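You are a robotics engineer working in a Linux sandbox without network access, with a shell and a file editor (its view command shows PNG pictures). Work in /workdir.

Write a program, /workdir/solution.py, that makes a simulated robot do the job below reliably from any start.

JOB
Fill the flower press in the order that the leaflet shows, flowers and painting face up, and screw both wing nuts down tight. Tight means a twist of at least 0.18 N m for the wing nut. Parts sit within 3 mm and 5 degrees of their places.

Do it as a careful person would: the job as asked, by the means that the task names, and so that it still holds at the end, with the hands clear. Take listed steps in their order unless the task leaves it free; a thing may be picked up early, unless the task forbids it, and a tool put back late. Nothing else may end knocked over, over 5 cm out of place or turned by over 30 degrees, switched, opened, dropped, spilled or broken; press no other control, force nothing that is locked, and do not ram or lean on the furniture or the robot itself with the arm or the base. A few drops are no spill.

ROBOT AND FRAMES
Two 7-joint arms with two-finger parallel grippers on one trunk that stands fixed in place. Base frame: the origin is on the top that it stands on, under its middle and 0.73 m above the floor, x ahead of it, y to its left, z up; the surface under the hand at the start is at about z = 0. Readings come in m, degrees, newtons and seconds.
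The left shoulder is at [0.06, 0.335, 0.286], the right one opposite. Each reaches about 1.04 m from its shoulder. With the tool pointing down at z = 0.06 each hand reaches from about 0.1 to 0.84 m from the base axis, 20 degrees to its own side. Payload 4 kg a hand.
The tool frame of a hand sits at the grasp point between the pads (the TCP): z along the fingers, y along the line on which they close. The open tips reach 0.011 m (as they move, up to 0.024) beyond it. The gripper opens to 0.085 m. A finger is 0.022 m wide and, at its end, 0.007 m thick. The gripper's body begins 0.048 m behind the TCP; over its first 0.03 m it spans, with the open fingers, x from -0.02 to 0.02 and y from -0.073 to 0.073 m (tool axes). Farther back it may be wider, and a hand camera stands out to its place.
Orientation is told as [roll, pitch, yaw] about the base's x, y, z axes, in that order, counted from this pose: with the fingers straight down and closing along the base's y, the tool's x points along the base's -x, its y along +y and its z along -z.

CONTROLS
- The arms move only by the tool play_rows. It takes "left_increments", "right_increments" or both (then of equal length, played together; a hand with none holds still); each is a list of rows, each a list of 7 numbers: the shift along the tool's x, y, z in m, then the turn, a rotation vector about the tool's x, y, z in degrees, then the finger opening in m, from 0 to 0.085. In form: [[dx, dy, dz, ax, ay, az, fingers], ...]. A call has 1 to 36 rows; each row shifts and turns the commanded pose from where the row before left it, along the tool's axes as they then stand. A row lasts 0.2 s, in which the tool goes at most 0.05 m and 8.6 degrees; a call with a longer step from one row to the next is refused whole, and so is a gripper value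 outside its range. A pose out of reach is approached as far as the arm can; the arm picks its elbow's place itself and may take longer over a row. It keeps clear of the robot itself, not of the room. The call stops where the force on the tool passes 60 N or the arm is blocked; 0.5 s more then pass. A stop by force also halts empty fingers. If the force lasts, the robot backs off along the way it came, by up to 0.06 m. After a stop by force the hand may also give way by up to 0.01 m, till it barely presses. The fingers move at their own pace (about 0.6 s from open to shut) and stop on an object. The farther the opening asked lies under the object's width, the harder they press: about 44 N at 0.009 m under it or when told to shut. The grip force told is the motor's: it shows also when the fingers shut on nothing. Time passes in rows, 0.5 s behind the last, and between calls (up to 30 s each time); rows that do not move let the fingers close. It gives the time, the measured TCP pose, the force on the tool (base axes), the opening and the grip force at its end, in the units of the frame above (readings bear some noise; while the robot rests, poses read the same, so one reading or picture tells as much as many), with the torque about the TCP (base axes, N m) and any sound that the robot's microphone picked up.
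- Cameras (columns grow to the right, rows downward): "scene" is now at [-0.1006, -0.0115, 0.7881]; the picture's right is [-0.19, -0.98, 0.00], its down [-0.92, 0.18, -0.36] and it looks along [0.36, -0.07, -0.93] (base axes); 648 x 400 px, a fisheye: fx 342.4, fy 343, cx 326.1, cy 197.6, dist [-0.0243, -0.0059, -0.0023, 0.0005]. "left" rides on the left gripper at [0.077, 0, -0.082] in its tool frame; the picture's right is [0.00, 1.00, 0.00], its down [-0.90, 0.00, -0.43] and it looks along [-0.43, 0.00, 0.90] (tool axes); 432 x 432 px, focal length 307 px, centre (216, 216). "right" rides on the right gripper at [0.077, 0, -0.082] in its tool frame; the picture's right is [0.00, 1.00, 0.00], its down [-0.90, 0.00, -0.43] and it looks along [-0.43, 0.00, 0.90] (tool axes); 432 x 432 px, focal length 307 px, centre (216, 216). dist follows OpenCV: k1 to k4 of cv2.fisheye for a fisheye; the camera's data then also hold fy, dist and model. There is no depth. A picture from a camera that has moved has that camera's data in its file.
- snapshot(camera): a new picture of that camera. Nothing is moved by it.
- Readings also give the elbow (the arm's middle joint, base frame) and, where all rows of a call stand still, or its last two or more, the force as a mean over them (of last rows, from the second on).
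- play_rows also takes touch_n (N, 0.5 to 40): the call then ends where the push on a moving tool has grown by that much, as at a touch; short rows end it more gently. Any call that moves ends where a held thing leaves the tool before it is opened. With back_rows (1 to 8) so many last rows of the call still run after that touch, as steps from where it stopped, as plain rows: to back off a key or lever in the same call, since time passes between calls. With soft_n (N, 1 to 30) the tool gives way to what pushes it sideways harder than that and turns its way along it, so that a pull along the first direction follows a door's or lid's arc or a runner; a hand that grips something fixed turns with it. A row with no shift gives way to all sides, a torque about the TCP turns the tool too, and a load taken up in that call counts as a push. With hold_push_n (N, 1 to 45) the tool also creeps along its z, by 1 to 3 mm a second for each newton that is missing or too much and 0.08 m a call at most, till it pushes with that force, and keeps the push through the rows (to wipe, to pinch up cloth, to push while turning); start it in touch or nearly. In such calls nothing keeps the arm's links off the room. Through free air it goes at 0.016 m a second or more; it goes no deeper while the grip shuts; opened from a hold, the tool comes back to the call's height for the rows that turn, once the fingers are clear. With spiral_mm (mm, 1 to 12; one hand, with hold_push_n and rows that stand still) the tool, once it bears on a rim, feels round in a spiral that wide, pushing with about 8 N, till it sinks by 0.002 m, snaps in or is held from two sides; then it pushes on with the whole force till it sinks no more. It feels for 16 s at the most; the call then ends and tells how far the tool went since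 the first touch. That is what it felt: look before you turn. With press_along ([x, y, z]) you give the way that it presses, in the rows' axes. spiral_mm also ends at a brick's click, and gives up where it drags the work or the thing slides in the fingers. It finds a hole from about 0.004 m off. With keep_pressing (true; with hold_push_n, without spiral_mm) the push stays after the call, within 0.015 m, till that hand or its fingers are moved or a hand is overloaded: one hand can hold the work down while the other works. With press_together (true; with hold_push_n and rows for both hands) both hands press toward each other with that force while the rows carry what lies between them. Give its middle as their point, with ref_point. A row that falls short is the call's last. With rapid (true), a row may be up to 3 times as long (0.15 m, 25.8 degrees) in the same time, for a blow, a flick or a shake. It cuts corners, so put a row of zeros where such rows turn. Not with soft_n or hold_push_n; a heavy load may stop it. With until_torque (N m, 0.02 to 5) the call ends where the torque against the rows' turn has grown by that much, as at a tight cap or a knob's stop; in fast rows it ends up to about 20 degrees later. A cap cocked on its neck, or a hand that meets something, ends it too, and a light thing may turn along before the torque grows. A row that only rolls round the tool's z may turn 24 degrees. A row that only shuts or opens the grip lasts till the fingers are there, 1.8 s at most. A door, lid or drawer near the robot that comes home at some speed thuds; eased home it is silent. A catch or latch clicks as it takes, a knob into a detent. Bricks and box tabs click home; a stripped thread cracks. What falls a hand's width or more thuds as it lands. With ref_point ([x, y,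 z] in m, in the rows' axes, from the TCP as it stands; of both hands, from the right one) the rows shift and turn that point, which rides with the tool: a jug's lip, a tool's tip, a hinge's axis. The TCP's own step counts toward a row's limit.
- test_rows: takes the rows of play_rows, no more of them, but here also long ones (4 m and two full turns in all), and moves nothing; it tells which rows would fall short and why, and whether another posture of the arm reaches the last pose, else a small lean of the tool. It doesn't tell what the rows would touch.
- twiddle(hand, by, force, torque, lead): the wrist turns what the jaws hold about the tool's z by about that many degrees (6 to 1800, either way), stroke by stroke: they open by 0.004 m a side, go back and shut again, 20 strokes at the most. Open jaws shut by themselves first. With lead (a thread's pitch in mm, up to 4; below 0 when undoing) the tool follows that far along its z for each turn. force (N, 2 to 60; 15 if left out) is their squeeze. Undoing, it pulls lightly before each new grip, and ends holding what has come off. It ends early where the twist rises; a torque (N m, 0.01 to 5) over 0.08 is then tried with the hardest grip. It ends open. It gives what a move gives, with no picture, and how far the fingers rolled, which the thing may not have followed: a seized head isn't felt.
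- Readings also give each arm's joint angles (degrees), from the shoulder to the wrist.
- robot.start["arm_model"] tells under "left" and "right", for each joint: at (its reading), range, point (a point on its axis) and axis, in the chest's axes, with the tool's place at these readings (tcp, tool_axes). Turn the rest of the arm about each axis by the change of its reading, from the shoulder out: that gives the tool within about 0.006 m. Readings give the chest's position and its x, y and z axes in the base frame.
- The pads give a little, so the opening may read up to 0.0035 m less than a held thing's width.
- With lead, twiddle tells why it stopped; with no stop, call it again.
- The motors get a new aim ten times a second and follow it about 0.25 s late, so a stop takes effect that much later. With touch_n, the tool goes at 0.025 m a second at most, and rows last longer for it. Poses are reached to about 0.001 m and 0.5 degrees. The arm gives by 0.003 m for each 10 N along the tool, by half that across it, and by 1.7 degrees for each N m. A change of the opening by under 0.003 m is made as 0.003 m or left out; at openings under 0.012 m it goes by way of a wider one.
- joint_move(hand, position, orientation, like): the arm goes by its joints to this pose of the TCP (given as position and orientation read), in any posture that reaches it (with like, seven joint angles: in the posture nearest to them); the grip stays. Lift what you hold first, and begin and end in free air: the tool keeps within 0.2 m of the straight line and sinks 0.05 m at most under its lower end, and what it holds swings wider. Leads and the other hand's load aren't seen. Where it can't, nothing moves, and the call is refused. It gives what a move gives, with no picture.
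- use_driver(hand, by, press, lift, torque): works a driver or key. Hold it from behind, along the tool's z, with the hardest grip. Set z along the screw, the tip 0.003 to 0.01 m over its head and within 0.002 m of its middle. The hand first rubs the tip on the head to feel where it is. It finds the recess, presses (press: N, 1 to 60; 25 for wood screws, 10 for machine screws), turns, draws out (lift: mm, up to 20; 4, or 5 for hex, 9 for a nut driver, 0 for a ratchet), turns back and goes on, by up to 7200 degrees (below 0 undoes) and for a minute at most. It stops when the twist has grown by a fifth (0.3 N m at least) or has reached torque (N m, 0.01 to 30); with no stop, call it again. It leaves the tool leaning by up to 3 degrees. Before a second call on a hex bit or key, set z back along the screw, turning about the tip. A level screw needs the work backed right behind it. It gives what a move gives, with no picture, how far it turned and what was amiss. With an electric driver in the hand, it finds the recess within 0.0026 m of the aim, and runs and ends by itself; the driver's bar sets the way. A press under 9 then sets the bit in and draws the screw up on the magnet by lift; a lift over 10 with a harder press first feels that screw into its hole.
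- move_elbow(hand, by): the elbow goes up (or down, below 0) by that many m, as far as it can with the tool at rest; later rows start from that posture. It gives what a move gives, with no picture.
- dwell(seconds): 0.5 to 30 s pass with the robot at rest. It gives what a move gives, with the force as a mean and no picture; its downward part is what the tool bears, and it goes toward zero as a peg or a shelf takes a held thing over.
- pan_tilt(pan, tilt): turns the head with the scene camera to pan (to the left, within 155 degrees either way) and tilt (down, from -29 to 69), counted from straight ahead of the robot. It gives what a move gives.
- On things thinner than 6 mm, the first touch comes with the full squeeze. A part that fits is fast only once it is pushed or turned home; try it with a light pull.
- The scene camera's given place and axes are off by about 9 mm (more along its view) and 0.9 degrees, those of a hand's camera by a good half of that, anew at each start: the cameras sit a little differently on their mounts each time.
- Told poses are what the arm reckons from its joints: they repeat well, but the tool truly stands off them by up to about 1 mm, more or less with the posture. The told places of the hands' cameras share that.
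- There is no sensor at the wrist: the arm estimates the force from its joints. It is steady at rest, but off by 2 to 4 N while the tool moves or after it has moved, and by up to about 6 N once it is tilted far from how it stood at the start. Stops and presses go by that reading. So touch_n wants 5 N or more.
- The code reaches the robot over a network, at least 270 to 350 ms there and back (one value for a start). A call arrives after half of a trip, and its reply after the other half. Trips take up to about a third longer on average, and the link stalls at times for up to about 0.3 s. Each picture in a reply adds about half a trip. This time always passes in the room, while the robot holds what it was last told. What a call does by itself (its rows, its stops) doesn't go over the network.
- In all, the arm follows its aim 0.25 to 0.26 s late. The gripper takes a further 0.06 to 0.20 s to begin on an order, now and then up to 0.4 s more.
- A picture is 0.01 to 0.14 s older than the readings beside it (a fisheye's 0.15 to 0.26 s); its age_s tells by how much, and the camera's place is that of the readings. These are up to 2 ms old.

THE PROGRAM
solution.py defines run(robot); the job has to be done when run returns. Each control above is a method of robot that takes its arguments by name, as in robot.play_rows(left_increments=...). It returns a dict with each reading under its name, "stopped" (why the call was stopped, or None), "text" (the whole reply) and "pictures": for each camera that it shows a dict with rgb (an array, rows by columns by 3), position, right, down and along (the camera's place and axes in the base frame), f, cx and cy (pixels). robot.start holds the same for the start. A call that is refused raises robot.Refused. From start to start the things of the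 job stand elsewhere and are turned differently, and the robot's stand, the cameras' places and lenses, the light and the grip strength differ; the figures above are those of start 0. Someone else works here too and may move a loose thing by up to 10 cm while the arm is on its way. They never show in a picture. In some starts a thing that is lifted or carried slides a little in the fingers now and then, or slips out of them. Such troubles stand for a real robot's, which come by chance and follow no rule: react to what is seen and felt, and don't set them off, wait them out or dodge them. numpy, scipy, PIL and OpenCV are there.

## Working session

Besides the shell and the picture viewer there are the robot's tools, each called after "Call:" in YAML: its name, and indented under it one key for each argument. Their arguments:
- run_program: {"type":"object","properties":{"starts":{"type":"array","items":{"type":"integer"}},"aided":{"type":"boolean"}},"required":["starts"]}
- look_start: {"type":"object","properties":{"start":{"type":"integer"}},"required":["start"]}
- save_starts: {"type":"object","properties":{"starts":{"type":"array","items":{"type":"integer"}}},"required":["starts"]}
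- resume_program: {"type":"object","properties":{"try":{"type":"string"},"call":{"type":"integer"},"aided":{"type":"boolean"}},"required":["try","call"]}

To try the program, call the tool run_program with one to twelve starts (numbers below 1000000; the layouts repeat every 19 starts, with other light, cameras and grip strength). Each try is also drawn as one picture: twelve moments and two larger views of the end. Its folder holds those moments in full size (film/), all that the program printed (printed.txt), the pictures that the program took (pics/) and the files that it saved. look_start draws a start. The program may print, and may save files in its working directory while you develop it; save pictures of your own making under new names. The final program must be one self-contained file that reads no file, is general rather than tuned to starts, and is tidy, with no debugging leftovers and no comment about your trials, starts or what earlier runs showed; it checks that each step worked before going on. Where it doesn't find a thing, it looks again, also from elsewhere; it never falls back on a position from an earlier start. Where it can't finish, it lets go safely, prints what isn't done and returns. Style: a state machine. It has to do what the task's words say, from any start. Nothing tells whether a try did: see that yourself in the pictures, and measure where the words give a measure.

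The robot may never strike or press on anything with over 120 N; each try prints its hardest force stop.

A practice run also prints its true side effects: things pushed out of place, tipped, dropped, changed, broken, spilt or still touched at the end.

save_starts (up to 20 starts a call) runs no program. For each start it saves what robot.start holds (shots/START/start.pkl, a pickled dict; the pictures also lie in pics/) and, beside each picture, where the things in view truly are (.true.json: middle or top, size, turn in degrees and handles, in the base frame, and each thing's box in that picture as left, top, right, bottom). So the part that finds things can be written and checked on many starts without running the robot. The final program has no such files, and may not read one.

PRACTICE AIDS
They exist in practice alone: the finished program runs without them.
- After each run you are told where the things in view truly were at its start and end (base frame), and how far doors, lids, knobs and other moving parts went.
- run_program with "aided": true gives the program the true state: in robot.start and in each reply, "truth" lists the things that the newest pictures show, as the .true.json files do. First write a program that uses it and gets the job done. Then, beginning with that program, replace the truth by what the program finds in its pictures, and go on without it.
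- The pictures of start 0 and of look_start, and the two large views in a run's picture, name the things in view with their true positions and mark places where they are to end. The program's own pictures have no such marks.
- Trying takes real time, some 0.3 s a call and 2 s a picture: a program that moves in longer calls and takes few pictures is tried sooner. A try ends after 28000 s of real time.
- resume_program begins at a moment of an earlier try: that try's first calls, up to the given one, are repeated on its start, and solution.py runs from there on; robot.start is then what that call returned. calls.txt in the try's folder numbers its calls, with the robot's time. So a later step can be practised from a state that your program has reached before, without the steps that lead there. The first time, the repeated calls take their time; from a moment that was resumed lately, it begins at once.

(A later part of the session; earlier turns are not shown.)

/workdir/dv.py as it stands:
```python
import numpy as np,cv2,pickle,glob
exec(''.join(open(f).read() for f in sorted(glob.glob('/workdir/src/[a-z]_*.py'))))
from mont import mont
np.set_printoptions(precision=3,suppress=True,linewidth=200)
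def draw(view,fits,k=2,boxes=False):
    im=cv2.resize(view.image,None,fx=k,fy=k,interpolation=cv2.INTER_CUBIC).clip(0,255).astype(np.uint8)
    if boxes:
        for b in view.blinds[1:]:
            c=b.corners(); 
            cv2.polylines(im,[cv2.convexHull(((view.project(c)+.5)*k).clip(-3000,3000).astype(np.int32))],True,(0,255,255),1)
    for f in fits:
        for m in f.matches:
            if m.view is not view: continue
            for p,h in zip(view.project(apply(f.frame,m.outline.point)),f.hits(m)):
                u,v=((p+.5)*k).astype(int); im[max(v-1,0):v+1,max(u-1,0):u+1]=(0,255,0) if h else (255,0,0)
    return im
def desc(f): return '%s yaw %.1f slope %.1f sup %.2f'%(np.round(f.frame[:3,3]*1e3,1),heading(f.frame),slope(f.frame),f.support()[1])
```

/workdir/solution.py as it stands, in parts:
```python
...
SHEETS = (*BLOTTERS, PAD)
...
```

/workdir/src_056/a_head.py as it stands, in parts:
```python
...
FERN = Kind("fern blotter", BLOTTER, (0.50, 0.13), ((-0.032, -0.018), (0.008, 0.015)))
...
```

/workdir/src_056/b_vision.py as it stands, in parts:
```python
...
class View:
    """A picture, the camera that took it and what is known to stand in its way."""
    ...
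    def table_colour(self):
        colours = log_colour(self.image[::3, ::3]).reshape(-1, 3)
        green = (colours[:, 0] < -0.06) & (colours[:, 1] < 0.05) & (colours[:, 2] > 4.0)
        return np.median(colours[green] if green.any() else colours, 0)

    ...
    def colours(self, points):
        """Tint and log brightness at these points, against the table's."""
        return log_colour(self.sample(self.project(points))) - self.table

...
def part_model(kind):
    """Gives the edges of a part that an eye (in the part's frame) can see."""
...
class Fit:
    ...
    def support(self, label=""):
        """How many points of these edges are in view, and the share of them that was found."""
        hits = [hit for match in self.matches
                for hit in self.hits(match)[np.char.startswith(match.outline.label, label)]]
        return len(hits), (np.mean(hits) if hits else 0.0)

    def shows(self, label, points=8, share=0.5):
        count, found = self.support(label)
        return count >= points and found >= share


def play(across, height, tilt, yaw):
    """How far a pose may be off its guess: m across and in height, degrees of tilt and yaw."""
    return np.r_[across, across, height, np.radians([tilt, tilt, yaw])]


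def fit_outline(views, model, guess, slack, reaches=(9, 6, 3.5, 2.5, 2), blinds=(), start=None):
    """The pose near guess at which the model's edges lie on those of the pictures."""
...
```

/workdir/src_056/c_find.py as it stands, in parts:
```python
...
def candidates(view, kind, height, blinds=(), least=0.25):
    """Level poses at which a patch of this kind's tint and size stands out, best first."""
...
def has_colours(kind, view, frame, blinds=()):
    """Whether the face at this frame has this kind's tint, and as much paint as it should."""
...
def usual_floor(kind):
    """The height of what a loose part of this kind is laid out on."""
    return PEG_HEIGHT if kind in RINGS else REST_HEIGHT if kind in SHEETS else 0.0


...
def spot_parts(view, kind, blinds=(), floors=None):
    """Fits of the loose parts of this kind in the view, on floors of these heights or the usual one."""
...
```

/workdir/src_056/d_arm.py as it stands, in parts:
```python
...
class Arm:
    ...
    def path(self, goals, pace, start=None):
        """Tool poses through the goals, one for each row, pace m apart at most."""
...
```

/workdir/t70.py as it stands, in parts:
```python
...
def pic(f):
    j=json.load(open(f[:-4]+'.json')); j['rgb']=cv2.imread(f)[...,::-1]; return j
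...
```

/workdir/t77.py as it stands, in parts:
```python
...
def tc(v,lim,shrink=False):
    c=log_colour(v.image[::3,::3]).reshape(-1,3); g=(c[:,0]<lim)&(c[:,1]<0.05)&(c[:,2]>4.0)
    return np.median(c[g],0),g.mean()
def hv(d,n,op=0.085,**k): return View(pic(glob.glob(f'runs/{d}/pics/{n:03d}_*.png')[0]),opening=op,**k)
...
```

```bash
cd /workdir && grep -n "def measure_board" -A70 src/c_find.py; grep -n "measure_board" src/*.py; cat t77.py | head -40
```

```text
175:def measure_board(views, guesses):
176-    """The level frame of the top board on the press, near one of these guesses, or None."""
177-    fits = [fit_outline(views, board_outline, guess, play(0.005, 0.001, 0.3, 3)) for guess in guesses]
178-    fits = [fit for fit in fits if fit.shows("side", 14, 0.7) and fit.shows("", 14, 0.7)]
179-    return levelled(max(fits, key=lambda fit: np.prod(fit.support())).frame) if fits else None
180-
181-
182-def measure_nut(views, guess):
183-    """The x, y of a nut that sits on a bolt near guess, or None. Opposite views cancel each other's error."""
184-    places = []
185-    for view in views:
186-        fits = [fit_outline([view], part_model(NUT), guess, play(0.003, 0.0002, 0.3, 0.3), (6, 4, 2.5, 2),
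187-                            start=guess @ shift(x, y)) for x, y in itertools.product((-0.003, 0, 0.003), repeat=2)]
188-        fit = max(fits, key=lambda fit: fit.support()[1])
189-        if fit.shows("rim", 10, 0.6) and fit.shows("bore", 10, 0.6):
190-            places.append(fit.frame[:2, 3])
191-    return np.mean(places, 0) if places else None
192-
193-
194-def measure_bolt(views, foot, stack):
195-    """The frame of the foot of a bare bolt that stands near this one, or None."""
196-    def model(eye):
197-        face = circle_edge((0, 0, BOLT_LENGTH), BOLT_RADIUS - BOLT_CHAMFER, FACE_EDGE, "face")
198-        return Outline.join([face, *bolt_outline(0, stack + 0.006, eye)[:3]])
199-
200-    fits = [fit_outline(views, model, foot, play(0.002, 0.0015, 0.05, 0.05), (2.5, 2, 2), start=foot @ shift(x, y))
201-            for x, y in itertools.product(np.linspace(-0.003, 0.003, 7), (-0.001, 0, 0.001))]
202-    fit = max(fits, key=lambda fit: fit.support("face")[1] + fit.support()[1])
203-    return fit.frame if fit.shows("", 25, 0.5) else None
204-
205-
206-def ring_candidates(view, kind, height, blinds=()):
207-    """Level poses at which the picture has edges like this kind of ring's two circles, best first."""
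208-    rays = unit((grid((0, view.image.shape[1]), (0, view.image.shape[0]))[..., :2].reshape(4, 2) - view.centre)
209-                / view.focal @ view.camera[:3, :2].T + view.camera[:3, 2])
210-    corners = view.eye[:2] + rays[:, :2] * ((height - view.eye[2]) / np.minimum(rays[:, 2:], -0.6))
211-    points = grid(*(np.arange(low, high, FINE_CELL) for low, high in zip(corners.min(0), corners.max(0))), height)
212-    colours = cv2.GaussianBlur(view.colours(points) * np.float32([2, 2, 1]), (0, 0), 0.7)
213-    along_y, along_x = np.gradient(colours, axis=(0, 1))
214-    strength = (along_x ** 2 + along_y ** 2).sum(-1) + 0.03 ** 2
215-    seen = view.sees(points, blinds)
216-    edges = (along_x ** 2 - along_y ** 2, 2 * along_x * along_y)
217-    offsets = grid(*[np.arange(-20, 21) * FINE_CELL] * 2)
218-    radii, angles = np.linalg.norm(offsets, axis=-1), 2 * np.arctan2(offsets[..., 1], offsets[..., 0])
219-    circles = [np.exp(-((radii - radius) / FINE_CELL) ** 2) for radius in (kind.bore, kind.size[0] / 2)]
220-    weights = 0.3 * circles[0] / circles[0].sum() + 0.7 * circles[1] / circles[1].sum()
221-    score = sum(cv2.filter2D(edge.sum(-1) / strength * seen, -1, weights * wave(angles))
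222-                for edge, wave in zip(edges, (np.cos, np.sin)))
223-    peaks = (score > 0.42) & (score == cv2.dilate(score, np.ones((15, 15))))
224-    return [shift(*point) for point in points[peaks][np.argsort(-score[peaks])[:4]]]
225-
226-
227-def spot_parts(view, kind, blinds=(), floors=None):
228-    """Fits of the loose parts of this kind in the view, on floors of these heights or the usual one."""
229-    search = ring_candidates if kind in RINGS else candidates
230-    guesses = [guess for floor in floors or [usual_floor(kind)]
231-               for guess in search(view, kind, floor + kind.size[2], blinds)]
232-    fits = []
233-    for guess in guesses:
234-        fit = None if any(apart(guess, other.frame) < 0.012 for other in fits) else measure_part(
235-            [view], kind, guess, blinds)
236-        if fit and all(apart(fit.frame, other.frame) > 0.02 for other in fits):
237-            fits.append(fit)
238-    return fits
239-
240-
241-def spot_press(view, top, stack, bare, blinds=()):
242-    """The base's frame under a stack of this height with this kind of part on top, or None."""
243-    for guess in candidates(view, top, BASE.size[2] + stack, blinds):
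244-        if top is TOP:
245-            board = measure_board([view], [guess])
src/c_find.py:175:def measure_board(views, guesses):
src/c_find.py:245:            board = measure_board([view], [guess])
src/f_job.py:391:        board = measure_board(views, [raised(self.press, self.stack)])
src/f_job.py:458:        if not touched and measure_board([arm.view], [raised(self.press, self.stack)]) is None:
src/f_job.py:525:        board = measure_board(views, [raised(self.press, self.stack)])
src/f_job.py:602:        board = measure_board(views, [foot @ turn(yaw) @ shift(-bolt, 0, self.stack) for yaw in range(16, -44, -4)])
from t70 import *
import sys
def tc(v,lim,shrink=False):
    c=log_colour(v.image[::3,::3]).reshape(-1,3); g=(c[:,0]<lim)&(c[:,1]<0.05)&(c[:,2]>4.0)
    return np.median(c[g],0),g.mean()
def hv(d,n,op=0.085,**k): return View(pic(glob.glob(f'runs/{d}/pics/{n:03d}_*.png')[0]),opening=op,**k)
if __name__=='__main__':
  for n in (11,13,16,18,21,24,137):
    v=hv('056_start117',n); print(n,tc(v,-.06),tc(v,0.05))
  v=hv('056_start117',16); print('fern',log_colour(v.image[200:225,165:185].mean((0,1))), 'table',log_colour(v.image[60:200,20:120].mean((0,1))))
  rows=[]
  for d in sorted(glob.glob('runs/05[356]_start*')):
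    for side in('left','right'):
        vs=[View(pic(f)) for f in sorted(glob.glob(d+f'/pics/0*_{side}.png'))[1:7]]
        a=np.median([tc(v,-.06)[0] for v in vs],0); b=np.median([tc(v,.05)[0] for v in vs],0)
        rows.append((a[0],d[5:],side,a.round(3),(b-a).round(3)))
  for r in sorted(rows,key=lambda r:-r[0])[:8]: print(*r[1:])
  print(np.abs([r[4] for r in rows]).max(0))
```

```bash
cd /workdir && sed -n 60,174p src/c_find.py; sed -n 380,470p src/f_job.py; sed -n 515,535p src/f_job.py; sed -n 595,612p src/f_job.py
```

```text
    seen = view.sees(points, blinds)
    if seen.mean() < 0.4:
        return np.nan
    tints = (WOOD, SHADED_WOOD) if kind.tint is WOOD else (kind.tint,)
    return 1 - np.max([likeness(view.colours(points), tint, 0.15) for tint in tints], 0)[seen].mean()


def head_first(view, frame, kind):
    """The frame with x towards the head of the picture on the face, or None if none shows."""
    ways = (frame, frame @ turn(180))
    shares = [painted_share(view, way, kind, *kind.mark) for way in ways]
    return ways[int(np.argmax(shares))] if abs(shares[0] - shares[1]) > 0.12 else None


def along_wings(view, frame):
    """A nut's frame with y along its wings, and how clearly their crests stand out."""
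    yaws = np.arange(-90, 90, 3)
    crest = np.array([[aside, side * r, z] for aside in (0, -0.003, 0.003)
                      for r, z in WING_CREST for side in (-1, 1)])
    on, *beside = np.split(view.colours(np.array([apply(frame @ turn(yaw), crest) for yaw in yaws])), 3, axis=1)
    contrast = np.min([np.tanh(np.linalg.norm((on - off) * [3, 3, 1.5], axis=2)) for off in beside], 0)
    steel = likeness(on, STEEL, 0.17) - sum(likeness(off, STEEL, 0.17) for off in beside) / 4
    score = (contrast + steel).mean(1) / 2
    score = sum(weight * np.roll(score, by) for by, weight in enumerate((1, 2, 3, 2, 1), -2)) / 9
    return frame @ turn(yaws[score.argmax()]), score.max()


def has_edges(kind, fit, expected):
    """Whether the edges of this kind of part were found where the fit has them."""
    if kind in RINGS:
        # A bare peg looks much like a washer, so one that isn't expected has to show more of its rim.
        return fit.shows("rim", 8, 0.8 if kind is WASHER and not expected else 0.6) and fit.shows("bore", 12, 0.6)
    details = ("bolt+", "bolt-") if kind is BASE else ("hole+", "hole-")
    shown = [fit.shows(label, 6, 0.45) for label in details if fit.support(label)[0] >= 6]
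    return (fit.shows("", 50, 0.7) and fit.shows("side", 25, 0.6) and fit.shows("end", 6, 0.6)
            and any(shown) and (all(shown) or expected or kind is BASE))


def shows_held(kind, fit):
    """Whether enough of a part in the fingers was found to tell how it sits."""
    if kind in RINGS:
        return fit.shows("", 24, 0.55) and fit.shows("rim", 6, 0.4)
    return fit.shows("", 40, 0.65) and (fit.shows("hole", 12, 0.45) or fit.shows("end", 6, 0.6))


def shows_press(fit):
    return fit.shows("", 50, 0.65) and sum(fit.shows(label, 15) for label in ("side", "bolt+", "bolt-")) > 1


def has_colours(kind, view, frame, blinds=()):
    """Whether the face at this frame has this kind's tint, and as much paint as it should."""
    if kind in RINGS:
        face = circle_edge((0, 0, 0), (kind.bore + kind.size[0] / 2) / 2, FACE_EDGE, "").point
        red, blue, light = np.median(view.colours(apply(frame, face)[None])[0], 0)
        grey, mirrors_the_hand = 0.06 < red < 0.45 and -0.14 < blue < 0.3, light < -0.55
        return grey or mirrors_the_hand or not has_fallen(kind, frame)
    length, width = 0.45 * kind.size[0], 0.42 * kind.size[1]
    painted = painted_share(view, frame, kind, (-length, length), (-width, width), blinds)
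    return (0.08 < painted < 0.55) if kind is TOP else painted < (0.17 if kind is PAD else 0.65)


def usual_floor(kind):
    """The height of what a loose part of this kind is laid out on."""
    return PEG_HEIGHT if kind in RINGS else REST_HEIGHT if kind in SHEETS else 0.0


def has_fallen(kind, part):
    return abs(part[2, 3] - kind.size[2] - usual_floor(kind)) > 0.004 or slope(part) > 3


def along_sight(view, frame, height):
    """The frame, shifted along the camera's line of sight to this height."""
    sight = frame[:3, 3] - view.eye
    return pose(frame[:3, :3], view.eye + sight * (height - view.eye[2]) / sight[2])


def measure_part(views, kind, guess, blinds=(), expected=False):
    """The fit of a loose part that lies near guess, level if that fits, or None."""
    attempts, reaches = (play(0.01, 0.004, 0.3, 5), play(0.015, 0.015, 10, 6)), (9, 6, 3.5, 2.5, 2)
    on_peg = kind in RINGS and not has_fallen(kind, guess)
    if kind in RINGS:
        attempts = (play(0.003, 0.0004 if on_peg else 0.006, 0.3, 0.3), play(0.003, 0.006, 10, 0.3))
        reaches = (5, 3, 2, 2)
    for slack in attempts:
        fit = fit_outline(views, part_model(kind), guess, slack, reaches, blinds)
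        if (has_edges(kind, fit, expected) and has_colours(kind, views[0], fit.frame, blinds)
                and -0.008 < fit.frame[2, 3] - kind.size[2] < 0.075):
            if on_peg and len(views) == 1 and -0.004 < fit.frame[2, 3] - guess[2, 3] < 0.01 and slope(fit.frame) < 8:
                # Glare makes a ring look larger, and so nearer, than it is.
                fit.frame = levelled(along_sight(views[0], fit.frame, guess[2, 3]))
            if kind is NUT:
                fit.frame, clearness = along_wings(views[0], fit.frame)
                return fit if clearness > 0.45 else None
            return fit
    return None


def triangulate(views, kind, frame, blinds=()):
    """The fit of a part that the first view shows at this frame, though at no sure height, or None."""
    guesses = [along_sight(views[0], frame, floor + kind.size[2]) for floor in np.arange(0, 0.072, 0.005)]
    fits = [fit for guess in guesses if (fit := measure_part(views, kind, guess, blinds))]
    return max(fits, key=lambda fit: fit.support()[1] - slope(fit.frame) / 50, default=None)


def lies_on_press(view, kind, place, press):
    """Whether a layer or washer is seen at its place on the press."""
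    if kind is WASHER:
        model, edge = part_model(kind), "rim"
    else:
        model, edge = lambda eye: Outline.join(slab_outline(kind, eye)), "side"
    fit = fit_outline([view], model, place, play(0.001, 0.0004, 0.15, 0.7), (4, 2.5, 2), bolt_boxes(press))
    return (fit.shows(edge, 12, 0.5) and apart(fit.frame, place) < 0.004
            and (kind is WASHER or has_colours(kind, view, fit.frame)))



    def carry_ring(self):
        """Brings a washer or nut to the press and measures its bolt's tip from two sides."""
        arm, x = self.grip.arm, self.grip.bolt
        views = []
        for look in self.ring_way():
            arm.travel(look, look[2, 3])
            views.append(arm.look())
            with suppress(Trouble):
                self.measure_hold(arm.view)
            arm.view.blinds.append(slab(arm.aim @ inverse(self.grip.hold), self.kind.size, 0.002))
        board = measure_board(views, [raised(self.press, self.stack)])
        foot = None if board is None else measure_bolt(views, board @ shift(x, 0, -self.stack), self.stack)
        if foot is None:
            raise PressMoved()
        self.press = foot @ shift(-x)
        return self.line_up

    def miss(self, held, wanted):
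        """How far the held part's holes are off their places, seen from above."""
        holes = [[x, 0, -self.kind.size[2]] for x in ((0,) if self.kind in RINGS else BOLTS)]
        return np.linalg.norm((apply(held, holes) - apply(wanted, holes))[:, :2], axis=1).max()

    def line_up(self):
        arm = self.grip.arm
        over = at_height(self.placed(), self.press[2, 3] + BOLT_LENGTH + 0.004 + self.kind.size[2])
        arm.go(raised(over @ self.grip.hold, 0.015), over @ self.grip.hold)
        for _ in range(6):
            held = self.measure_hold(arm.look())
            if self.miss(held, over) < (0.00045 if self.kind in RINGS else 0.0006) and slope(held) < 1.5:
                break
            arm.hop(nudged(arm.aim, 0.7 * step_between(arm.aim, over @ self.grip.hold)))
        return self.set_nut if self.kind is NUT else self.thread

    @property
    def release_height(self):
        """The tool's height at which the fingertips are just above the stack."""
        return (self.placed() @ self.grip.hold)[2, 3] + tips_below(self.kind, self.grip.hold) + 0.001

    def thread(self):
        """Lowers the part over the bolts' tips, and sees that they haven't pushed it askew."""
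        arm, hold = self.grip.arm, self.grip.hold
        touched = arm.feel(at_height(arm.aim, max(self.release_height, arm.aim[2, 3] - self.kind.size[2] - 0.008)))
        self.measure_hold(arm.look())
        moved = step_between(inverse(hold), inverse(self.grip.hold))
        if touched or np.linalg.norm(moved[3:5]) > np.radians(2) or abs(moved[2]) > 0.002:
            raise Trouble(f"the {self.kind.name} has met a bolt's tip")
        return self.lay_down

    def lay_down(self):
        arm, kind = self.grip.arm, self.kind
        goal = at_height(arm.aim, self.release_height)
        if arm.feel(goal) and arm.aim[2, 3] > goal[2, 3] + 0.004:
            raise Trouble(f"the {kind.name} sticks on the bolts")
        arm.set_fingers(kind.size[1] + 0.014)
        arm.go(raised(arm.aim, 0.09))
        return self.check_place

    def check_place(self):
        if not lies_on_press(self.grip.arm.look(), self.kind, self.placed(), self.press):
            raise Lost(f"the {self.kind.name} isn't seen in its place")
        return self.note_placed

    def note_placed(self):
        if self.kind is WASHER:
            self.bare[WASHER].remove(self.grip.bolt)
        else:
            self.layers.append(self.kind)
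        self.steps.pop(0)
        return self.next_step

    def set_nut(self):
        """Lowers the nut till the bolt, which enters its bore a little way, bears it, and lets go."""
        arm = self.grip.arm
        touched = arm.feel(raised(arm.aim, -0.013))
        self.part = self.measure_hold(arm.look())
        if self.part[2, 3] > self.press[2, 3] + NUT_SEAT + 0.002:
            raise Trouble("the nut doesn't go onto the bolt")
        if not touched and measure_board([arm.view], [raised(self.press, self.stack)]) is None:
            raise PressMoved()
        arm.set_fingers(NUT.size[1] + 0.014)
        arm.rise(arm.aim[2, 3] + 0.04)
        return self.note_seated

    def note_seated(self):
        self.bare[NUT].remove(self.grip.bolt)
        self.on_bolt = shift(self.grip.bolt, 0, NUT_SEAT) @ turn(heading(self.part) - heading(self.press))
        self.lost_at = None
        return self.plan_turning

    # -- making room for the hands
            target = raised(inverse(self.press) @ self.slide[-1], -BASE.size[2] - self.stack)
            for self.grip in self.grips(BASE, self.press, [target])[:8]:
                arm, tools = self.grip.arm, [frame @ self.grip.hold for frame in self.slide]
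                if (np.isfinite(sum(map(arm.strain, tools)))
                        and self.use(arm).reaches([raised(tools[0], 0.1), *tools[::2], raised(tools[-1], 0.1)])):
                    return self.slide_press
        return self.resume

    def find_board(self, views):
        """Measures the filled press anew by its top board."""
        board = measure_board(views, [raised(self.press, self.stack)])
        if board is None:
            raise PressMoved()
        self.press = at_height(board, BASE.size[2])

    def slide_press(self):
        arm, hold, width = self.grip.arm, self.grip.hold, BASE.size[1]
        arm.opening = width + 0.014
        arm.travel(raised(self.press @ hold, 0.1), 0.13)
        self.find_board([arm.look()])
        arm.go(raised(self.press @ hold, 0.05))
        views = [arm.look()]
        self.roll_to(min(180, self.turning.span))
        views.append(arm.look())
        for view in views:
            view.blinds += hand_boxes(self.other(arm).aim, 0)
        nut = measure_nut(views, self.nut)
        foot = self.press @ shift(bolt) if nut is None else upright_at(nut, self.press)
        board = measure_board(views, [foot @ turn(yaw) @ shift(-bolt, 0, self.stack) for yaw in range(16, -44, -4)])
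        if board is None:
            raise PressMoved()
        self.on_bolt = self.on_bolt @ turn(heading(self.press) - heading(board))
        self.press = at_height(board if nut is None else upright_at(nut, board) @ shift(-bolt), BASE.size[2])
        if self.turning.tight:
            return self.leave_nut
        wings, clearness = max((along_wings(view, self.nut) for view in views), key=lambda found: found[1])
        if clearness > 0.5 and abs(step_between(self.nut, wings)[5]) > np.radians(20):
            self.on_bolt = inverse(self.press) @ wings
        if apart(self.other(arm).aim, self.nut) > self.turning.lever + 0.004:
```

```bash
cd /workdir && cat runs/056_start117/printed.txt | head -60; cat t70.py | head -20
```

```text
calibrate_cameras: the left camera's views don't agree
find_part: the fern blotter isn't found
The press is filled and both wing nuts are tight.
from dv import *
import json,os,sys
def pic(f):
    j=json.load(open(f[:-4]+'.json')); j['rgb']=cv2.imread(f)[...,::-1]; return j
if __name__=='__main__':
  fs=sorted(glob.glob('runs/055_start121/pics/*scene.png'))
  ims=[]
  for f in fs:
    v=View(pic(f)); l=find_leaflet(v)
    o=None if l is None else read_order(v,l)
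    print(f,v.table,None if l is None else (l[:3,3].round(3),round(heading(l),1)),o and [k.name[:5] for k in o])
    ims.append(v.image.astype(np.uint8))
  mont(ims[:4]+ims[-2:],None,2,1.2)
```

```bash
cd /workdir && ls runs/056_start117/pics/*.png | wc -l; grep -n "def find_part" -A45 src/f_job.py; grep -n "def calibrate_cameras" -A25 src/f_job.py; cat > t79.py <<'E'
from t77 import *
fs=sorted(glob.glob('runs/056_start117/pics/*.png'))
for f in fs:
    n=int(os.path.basename(f)[:3])
    if 100<n<175 and 'scene' not in f:
        v=View(pic(f),opening=0.085)
        gs=candidates(v,FERN,usual_floor(FERN)+FERN.size[2],())
        out=[]
        for g in gs[:3]:
            fit=fit_outline([v],part_model(FERN),g,play(0.01,0.004,0.3,5),(9,6,3.5,2.5,2),())
            if fit.support()[1]>0.5:
                out.append((fit.frame[:3,3].round(3),[ (l,)+tuple(np.round(fit.support(l),2)) for l in ('','side','end','hole+','hole-')],has_colours(FERN,v,fit.frame)))
        print(os.path.basename(f),len(gs),out)
E
timeout 120 python3 t79.py
```

```text
226
251:    def find_part(self):
252-        self.part = self.find(self.kind)
253-        if self.lost_at is not None and self.kind in RINGS and apart(self.part, self.placed()) < 0.004:
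254-            return self.note_placed if self.kind is WASHER else self.note_seated
255-        if self.origin is None:
256-            self.origin = self.part
257-        return self.plan
258-
259-    def targets(self):
260-        """Sets of places on the press that would do for the part in work, in the order of choice."""
261-        if self.kind in RINGS:
262-            bolts = sorted(self.bare[self.kind], key=lambda x: column_room(apply(self.press, [x, 0, 0])))
263-            return [[shift(x) @ turn(yaw) for yaw in range(0, 360, 30)] for x in bolts]
264-        return [[turn(0)], [turn(180)]] if self.kind.mark else [[turn(0), turn(180)]]
265-
266-    def plan(self):
267-        for targets in self.targets():
268-            for self.grip in self.grips(self.kind, self.part, targets)[:20]:
269-                taking, placing = self.part @ self.grip.hold, self.placed() @ self.grip.hold
270-                above = over_part(self.grip.arm, self.kind, self.part, self.grip.hold)
271-                if self.use(self.grip.arm).reaches([above, raised(taking, 0.07), taking, raised(taking, 0.09),
272-                                                    raised(placing, 0.09), placing]):
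273-                    return self.approach
274-        raise Trouble(f"no arm can take the {self.kind.name} to the press")
275-
276-    # -- picking up
277-
278-    def approach(self):
279-        arm, kind = self.grip.arm, self.kind
280-        arm.opening = kind.size[1] + 0.014
281-        self.failed_takes.append(self.part @ self.grip.hold)
282-        arm.travel(over_part(arm, kind, self.part, self.grip.hold), 0.12)
283-        fit = measure_part([arm.look()], kind, self.part, self.blinds(), expected=True)
284-        if fit is None or apart(fit.frame, self.part) > 0.008:
285-            self.failed_takes.pop()
286-            raise Trouble(f"the {kind.name} isn't where it was")
287-        if has_fallen(kind, self.part) and (aside := self.second_look(arm, fit.frame[:3, 3])):
288-            fit = measure_part([fit.matches[0].view, aside], kind, self.part, self.blinds()) or fit
289-        self.part = same_way(fit.frame, self.part)
290-        return self.take
291-
292-    def take(self):
293-        arm, kind = self.grip.arm, self.kind
294-        width, from_above, fallen = kind.size[1], arm.view, has_fallen(kind, self.part)
295-        above = lambda height: self.part @ shift(z=height) @ self.grip.hold
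296-        arm.go(at_height(above(0.02), arm.aim[2, 3]), above(0.02))
178:    def calibrate_cameras(self):
179-        """Each hand looks at the sheets on its side from all round, which shows how its camera sits."""
180-        for arm in self.arms:
181-            if arm.table is not None:
182-                continue
183-            sheets = [frame[:3, 3] for kind in SHEETS for frame in self.places[kind][:4 if kind is PAD else 1]]
184-            if not sheets:
185-                self.steps = []
186-                raise Trouble("no sheets are seen")
187-            outer = max(sheets, key=lambda place: arm.side * place[1])
188-            own = [place for place in sheets if np.linalg.norm(place - outer) < (0.2, 0.3, 0.12)[self.troubles % 3]]
189-            away = np.mean(own, 0)[:2] - arm.shoulder[:2]
190-            middle = arm.shoulder[:2] + unit(away) * np.clip(np.linalg.norm(away), 0.23, 0.55)
191-            views = []
192-            for aside, height, twist, pitch in ((0.06, 0.18, 15, 0), (-0.06, 0.18, 85, 0), (0.06, 0.18, 155, 0),
193-                                                (-0.06, 0.18, 225, 0), (0.06, 0.15, 120, 0), (-0.06, 0.12, 15, 20)):
194-                tool = arm.twisted(middle[0], middle[1] + arm.side * aside, height, twist, pitch)
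195-                self.use(arm).go(arm.kept_clear(tool))
196-                views.append(arm.look())
197-            result = calibrate(views, self.blinds())
198-            if result is None:
199-                raise Trouble(f"the {arm.name} camera's views don't agree")
200-            arm.mount, found = result
201-            arm.table = np.median([view.table for view in views], 0)
202-            for kind in {kind for kind, _ in found}:
203-                frames = [frame for other, frame in found if other is kind]
101_left.png 0 []
107_right.png 0 []
116_right.png 0 []
118_right.png 0 []
121_right.png 0 []
123_right.png 0 []
125_right.png 0 []
127_right.png 0 []
132_right.png 0 []
137_left.png 1 [(array([0.281, 0.583, 0.012]), [('', np.float64(174.0), np.float64(0.84)), ('side', np.float64(96.0), np.float64(1.0)), ('end', np.float64(30.0), np.float64(1.0)), ('hole+', np.float64(24.0), np.float64(0.38)), ('hole-', np.float64(24.0), np.float64(0.46))], np.True_)]
145_left.png 1 [(array([0.281, 0.583, 0.012]), [('', np.float64(174.0), np.float64(0.83)), ('side', np.float64(96.0), np.float64(1.0)), ('end', np.float64(30.0), np.float64(1.0)), ('hole+', np.float64(24.0), np.float64(0.38)), ('hole-', np.float64(24.0), np.float64(0.38))], np.True_)]
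148_left.png 0 []
151_left.png 1 [(array([0.281, 0.583, 0.011]), [('', np.float64(162.0), np.float64(0.83)), ('side', np.float64(89.0), np.float64(1.0)), ('end', np.float64(25.0), np.float64(1.0)), ('hole+', np.float64(24.0), np.float64(0.33)), ('hole-', np.float64(24.0), np.float64(0.5))], np.True_)]
155_left.png 1 [(array([0.287, 0.585, 0.014]), [('', np.float64(89.0), np.float64(0.71)), ('side', np.float64(50.0), np.float64(0.98)), ('end', np.float64(15.0), np.float64(0.8)), ('hole+', np.float64(0.0), np.float64(0.0)), ('hole-', np.float64(24.0), np.float64(0.08))], np.True_)]
158_left.png 1 [(array([0.282, 0.583, 0.013]), [('', np.float64(82.0), np.float64(0.83)), ('side', np.float64(43.0), np.float64(1.0)), ('end', np.float64(15.0), np.float64(1.0)), ('hole+', np.float64(0.0), np.float64(0.0)), ('hole-', np.float64(24.0), np.float64(0.42))], np.True_)]
161_left.png 1 [(array([0.281, 0.584, 0.012]), [('', np.float64(162.0), np.float64(0.91)), ('side', np.float64(84.0), np.float64(1.0)), ('end', np.float64(30.0), np.float64(1.0)), ('hole+', np.float64(24.0), np.float64(1.0)), ('hole-', np.float64(24.0), np.float64(0.38))], np.True_)]
164_left.png 1 [(array([0.281, 0.583, 0.013]), [('', np.float64(174.0), np.float64(0.86)), ('side', np.float64(96.0), np.float64(0.98)), ('end', np.float64(30.0), np.float64(1.0)), ('hole+', np.float64(24.0), np.float64(0.58)), ('hole-', np.float64(24.0), np.float64(0.46))], np.True_)]
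168_left.png 2 [(array([0.28 , 0.579, 0.014]), [('', np.float64(97.0), np.float64(0.85)), ('side', np.float64(58.0), np.float64(1.0)), ('end', np.float64(15.0), np.float64(1.0)), ('hole+', np.float64(24.0), np.float64(0.38)), ('hole-', np.float64(0.0), np.float64(0.0))], np.True_)]
171_left.png 0 []
174_left.png 0 []
```

```bash
cd /workdir && python3 - <<'E'
def sub(f,a,b):
    s=open(f).read(); assert s.count(a)==1,(f,a,s.count(a)); open(f,'w').write(s.replace(a,b))
sub('src/c_find.py','''fit.shows("side", 14, 0.7) and fit.shows("", 14, 0.7)]''','''fit.shows("side", 14, 0.6) and fit.shows("", 14, 0.6)]''')
sub('src/c_find.py','''    shown = [fit.shows(label, 6, 0.45) for label in details if fit.support(label)[0] >= 6]
''','''    whole = kind in SHEETS and fit.shows("side", 80, 0.95) and fit.shows("end", 24, 0.95)
    shown = [fit.shows(label, 6, 0.3 if whole else 0.45) for label in details if fit.support(label)[0] >= 6]
''')
sub('src/b_vision.py','(colours[:, 0] < -0.06)','(colours[:, 0] < 0.05)')
E
./build.sh && diff solution_056.py solution.py; awk 'length>120' solution.py | wc -l; grep -n "def shows" -A6 src/*.py | head -12
cat > t80.py <<'E'
from t77 import *
for n in (137,145,151,161,164):
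    v=hv('056_start117',n)
    print(n,{k.name:[f.frame[:3,3].round(3).tolist() for f in spot_parts(v,k)] for k in SHEETS})
E
timeout 120 python3 t80.py; cat dv.py | head -8
```

```text
246c246
<         green = (colours[:, 0] < -0.06) & (colours[:, 1] < 0.05) & (colours[:, 2] > 4.0)
---
>         green = (colours[:, 0] < 0.05) & (colours[:, 1] < 0.05) & (colours[:, 2] > 4.0)
663c663,664
<     shown = [fit.shows(label, 6, 0.45) for label in details if fit.support(label)[0] >= 6]
---
>     whole = kind in SHEETS and fit.shows("side", 80, 0.95) and fit.shows("end", 24, 0.95)
>     shown = [fit.shows(label, 6, 0.3 if whole else 0.45) for label in details if fit.support(label)[0] >= 6]
748c749
<     fits = [fit for fit in fits if fit.shows("side", 14, 0.7) and fit.shows("", 14, 0.7)]
---
>     fits = [fit for fit in fits if fit.shows("side", 14, 0.6) and fit.shows("", 14, 0.6)]
0
src/b_vision.py:268:    def shows(self, label, points=8, share=0.5):
src/b_vision.py-269-        count, found = self.support(label)
src/b_vision.py-270-        return count >= points and found >= share
src/b_vision.py-271-
src/b_vision.py-272-
src/b_vision.py-273-def play(across, height, tilt, yaw):
src/b_vision.py-274-    """How far a pose may be off its guess: m across and in height, degrees of tilt and yaw."""
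--
src/c_find.py:99:def shows_held(kind, fit):
src/c_find.py-100-    """Whether enough of a part in the fingers was found to tell how it sits."""
src/c_find.py-101-    if kind in RINGS:
src/c_find.py-102-        return fit.shows("", 24, 0.55) and fit.shows("rim", 6, 0.4)
137 {'daisy blotter': [], 'fern blotter': [[0.281, 0.583, 0.012]], 'pansy blotter': [], 'poppy blotter': [[0.271, 0.504, 0.011]], 'corrugated pad': []}
145 {'daisy blotter': [], 'fern blotter': [[0.281, 0.583, 0.012]], 'pansy blotter': [], 'poppy blotter': [[0.271, 0.504, 0.011]], 'corrugated pad': []}
151 {'daisy blotter': [], 'fern blotter': [[0.281, 0.583, 0.011]], 'pansy blotter': [], 'poppy blotter': [], 'corrugated pad': []}
161 {'daisy blotter': [], 'fern blotter': [[0.281, 0.584, 0.012]], 'pansy blotter': [], 'poppy blotter': [], 'corrugated pad': []}
164 {'daisy blotter': [], 'fern blotter': [[0.281, 0.583, 0.013]], 'pansy blotter': [], 'poppy blotter': [[0.271, 0.504, 0.011]], 'corrugated pad': []}
import numpy as np,cv2,pickle,glob
exec(''.join(open(f).read() for f in sorted(glob.glob('/workdir/src/[a-z]_*.py'))))
from mont import mont
np.set_printoptions(precision=3,suppress=True,linewidth=200)
def draw(view,fits,k=2,boxes=False):
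    im=cv2.resize(view.image,None,fx=k,fy=k,interpolation=cv2.INTER_CUBIC).clip(0,255).astype(np.uint8)
    if boxes:
        for b in view.blinds[1:]:
```

```bash
cd /workdir && cat > t81.py <<'E'
from t77 import *
for pat in ('scene','left','right'):
    rows=[]
    for d in sorted(glob.glob('runs/05[56]_start*')):
        for f in sorted(glob.glob(d+f'/pics/*_{pat}.png'))[:8]:
            v=View(pic(f)); a,sa=tc(v,-.06); b,sb=tc(v,.05)
            rows.append((np.abs(b-a).max(),f[5:],(b-a).round(3),round(sa,2),round(sb,2)))
    print(pat,len(rows))
    for r in sorted(rows,key=lambda r:-r[0])[:4]: print('  ',*r[1:])
E
timeout 200 python3 t81.py
```

```text
scene 59
   055_start119/pics/000_scene.png [0.229 0.029 0.155] 0.25 0.55
   056_start127/pics/008_scene.png [0.111 0.013 0.047] 0.33 0.62
   056_start127/pics/000_scene.png [0.082 0.011 0.064] 0.34 0.63
   055_start119/pics/008_scene.png [0.016 0.009 0.046] 0.32 0.51
left 192
   055_start125/pics/018_left.png [ 0.004 -0.004 -0.047] 0.54 0.62
   056_start124/pics/018_left.png [ 0.005 -0.001  0.035] 0.47 0.6
   056_start151/pics/018_left.png [ 0.004 -0.002  0.035] 0.56 0.63
   055_start125/pics/024_left.png [ 0.005 -0.005  0.023] 0.51 0.59
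right 192
   056_start117/pics/055_right.png [ 0.001 -0.    -0.015] 0.55 0.57
   056_start140/pics/184_right.png [ 0.001 -0.001 -0.014] 0.51 0.54
   055_start119/pics/040_right.png [ 0.     0.    -0.012] 0.54 0.55
   055_start123/pics/043_right.png [ 0.    0.   -0.01] 0.41 0.42
```

```bash
cd /workdir && sed -i 's/(colours\[:, 0\] < 0.05) & (colours\[:, 1\] < 0.05)/(colours[:, 0] < -0.06) \& (colours[:, 1] < 0.05)/' src/b_vision.py && ./build.sh && diff solution_056.py solution.py; python3 -c "import ast;ast.parse(open('solution.py').read())" && cp solution.py solution_057.py
```

```text
663c663,664
<     shown = [fit.shows(label, 6, 0.45) for label in details if fit.support(label)[0] >= 6]
---
>     whole = kind in SHEETS and fit.shows("side", 80, 0.95) and fit.shows("end", 24, 0.95)
>     shown = [fit.shows(label, 6, 0.3 if whole else 0.45) for label in details if fit.support(label)[0] >= 6]
748c749
<     fits = [fit for fit in fits if fit.shows("side", 14, 0.7) and fit.shows("", 14, 0.7)]
---
>     fits = [fit for fit in fits if fit.shows("side", 14, 0.6) and fit.shows("", 14, 0.6)]
```

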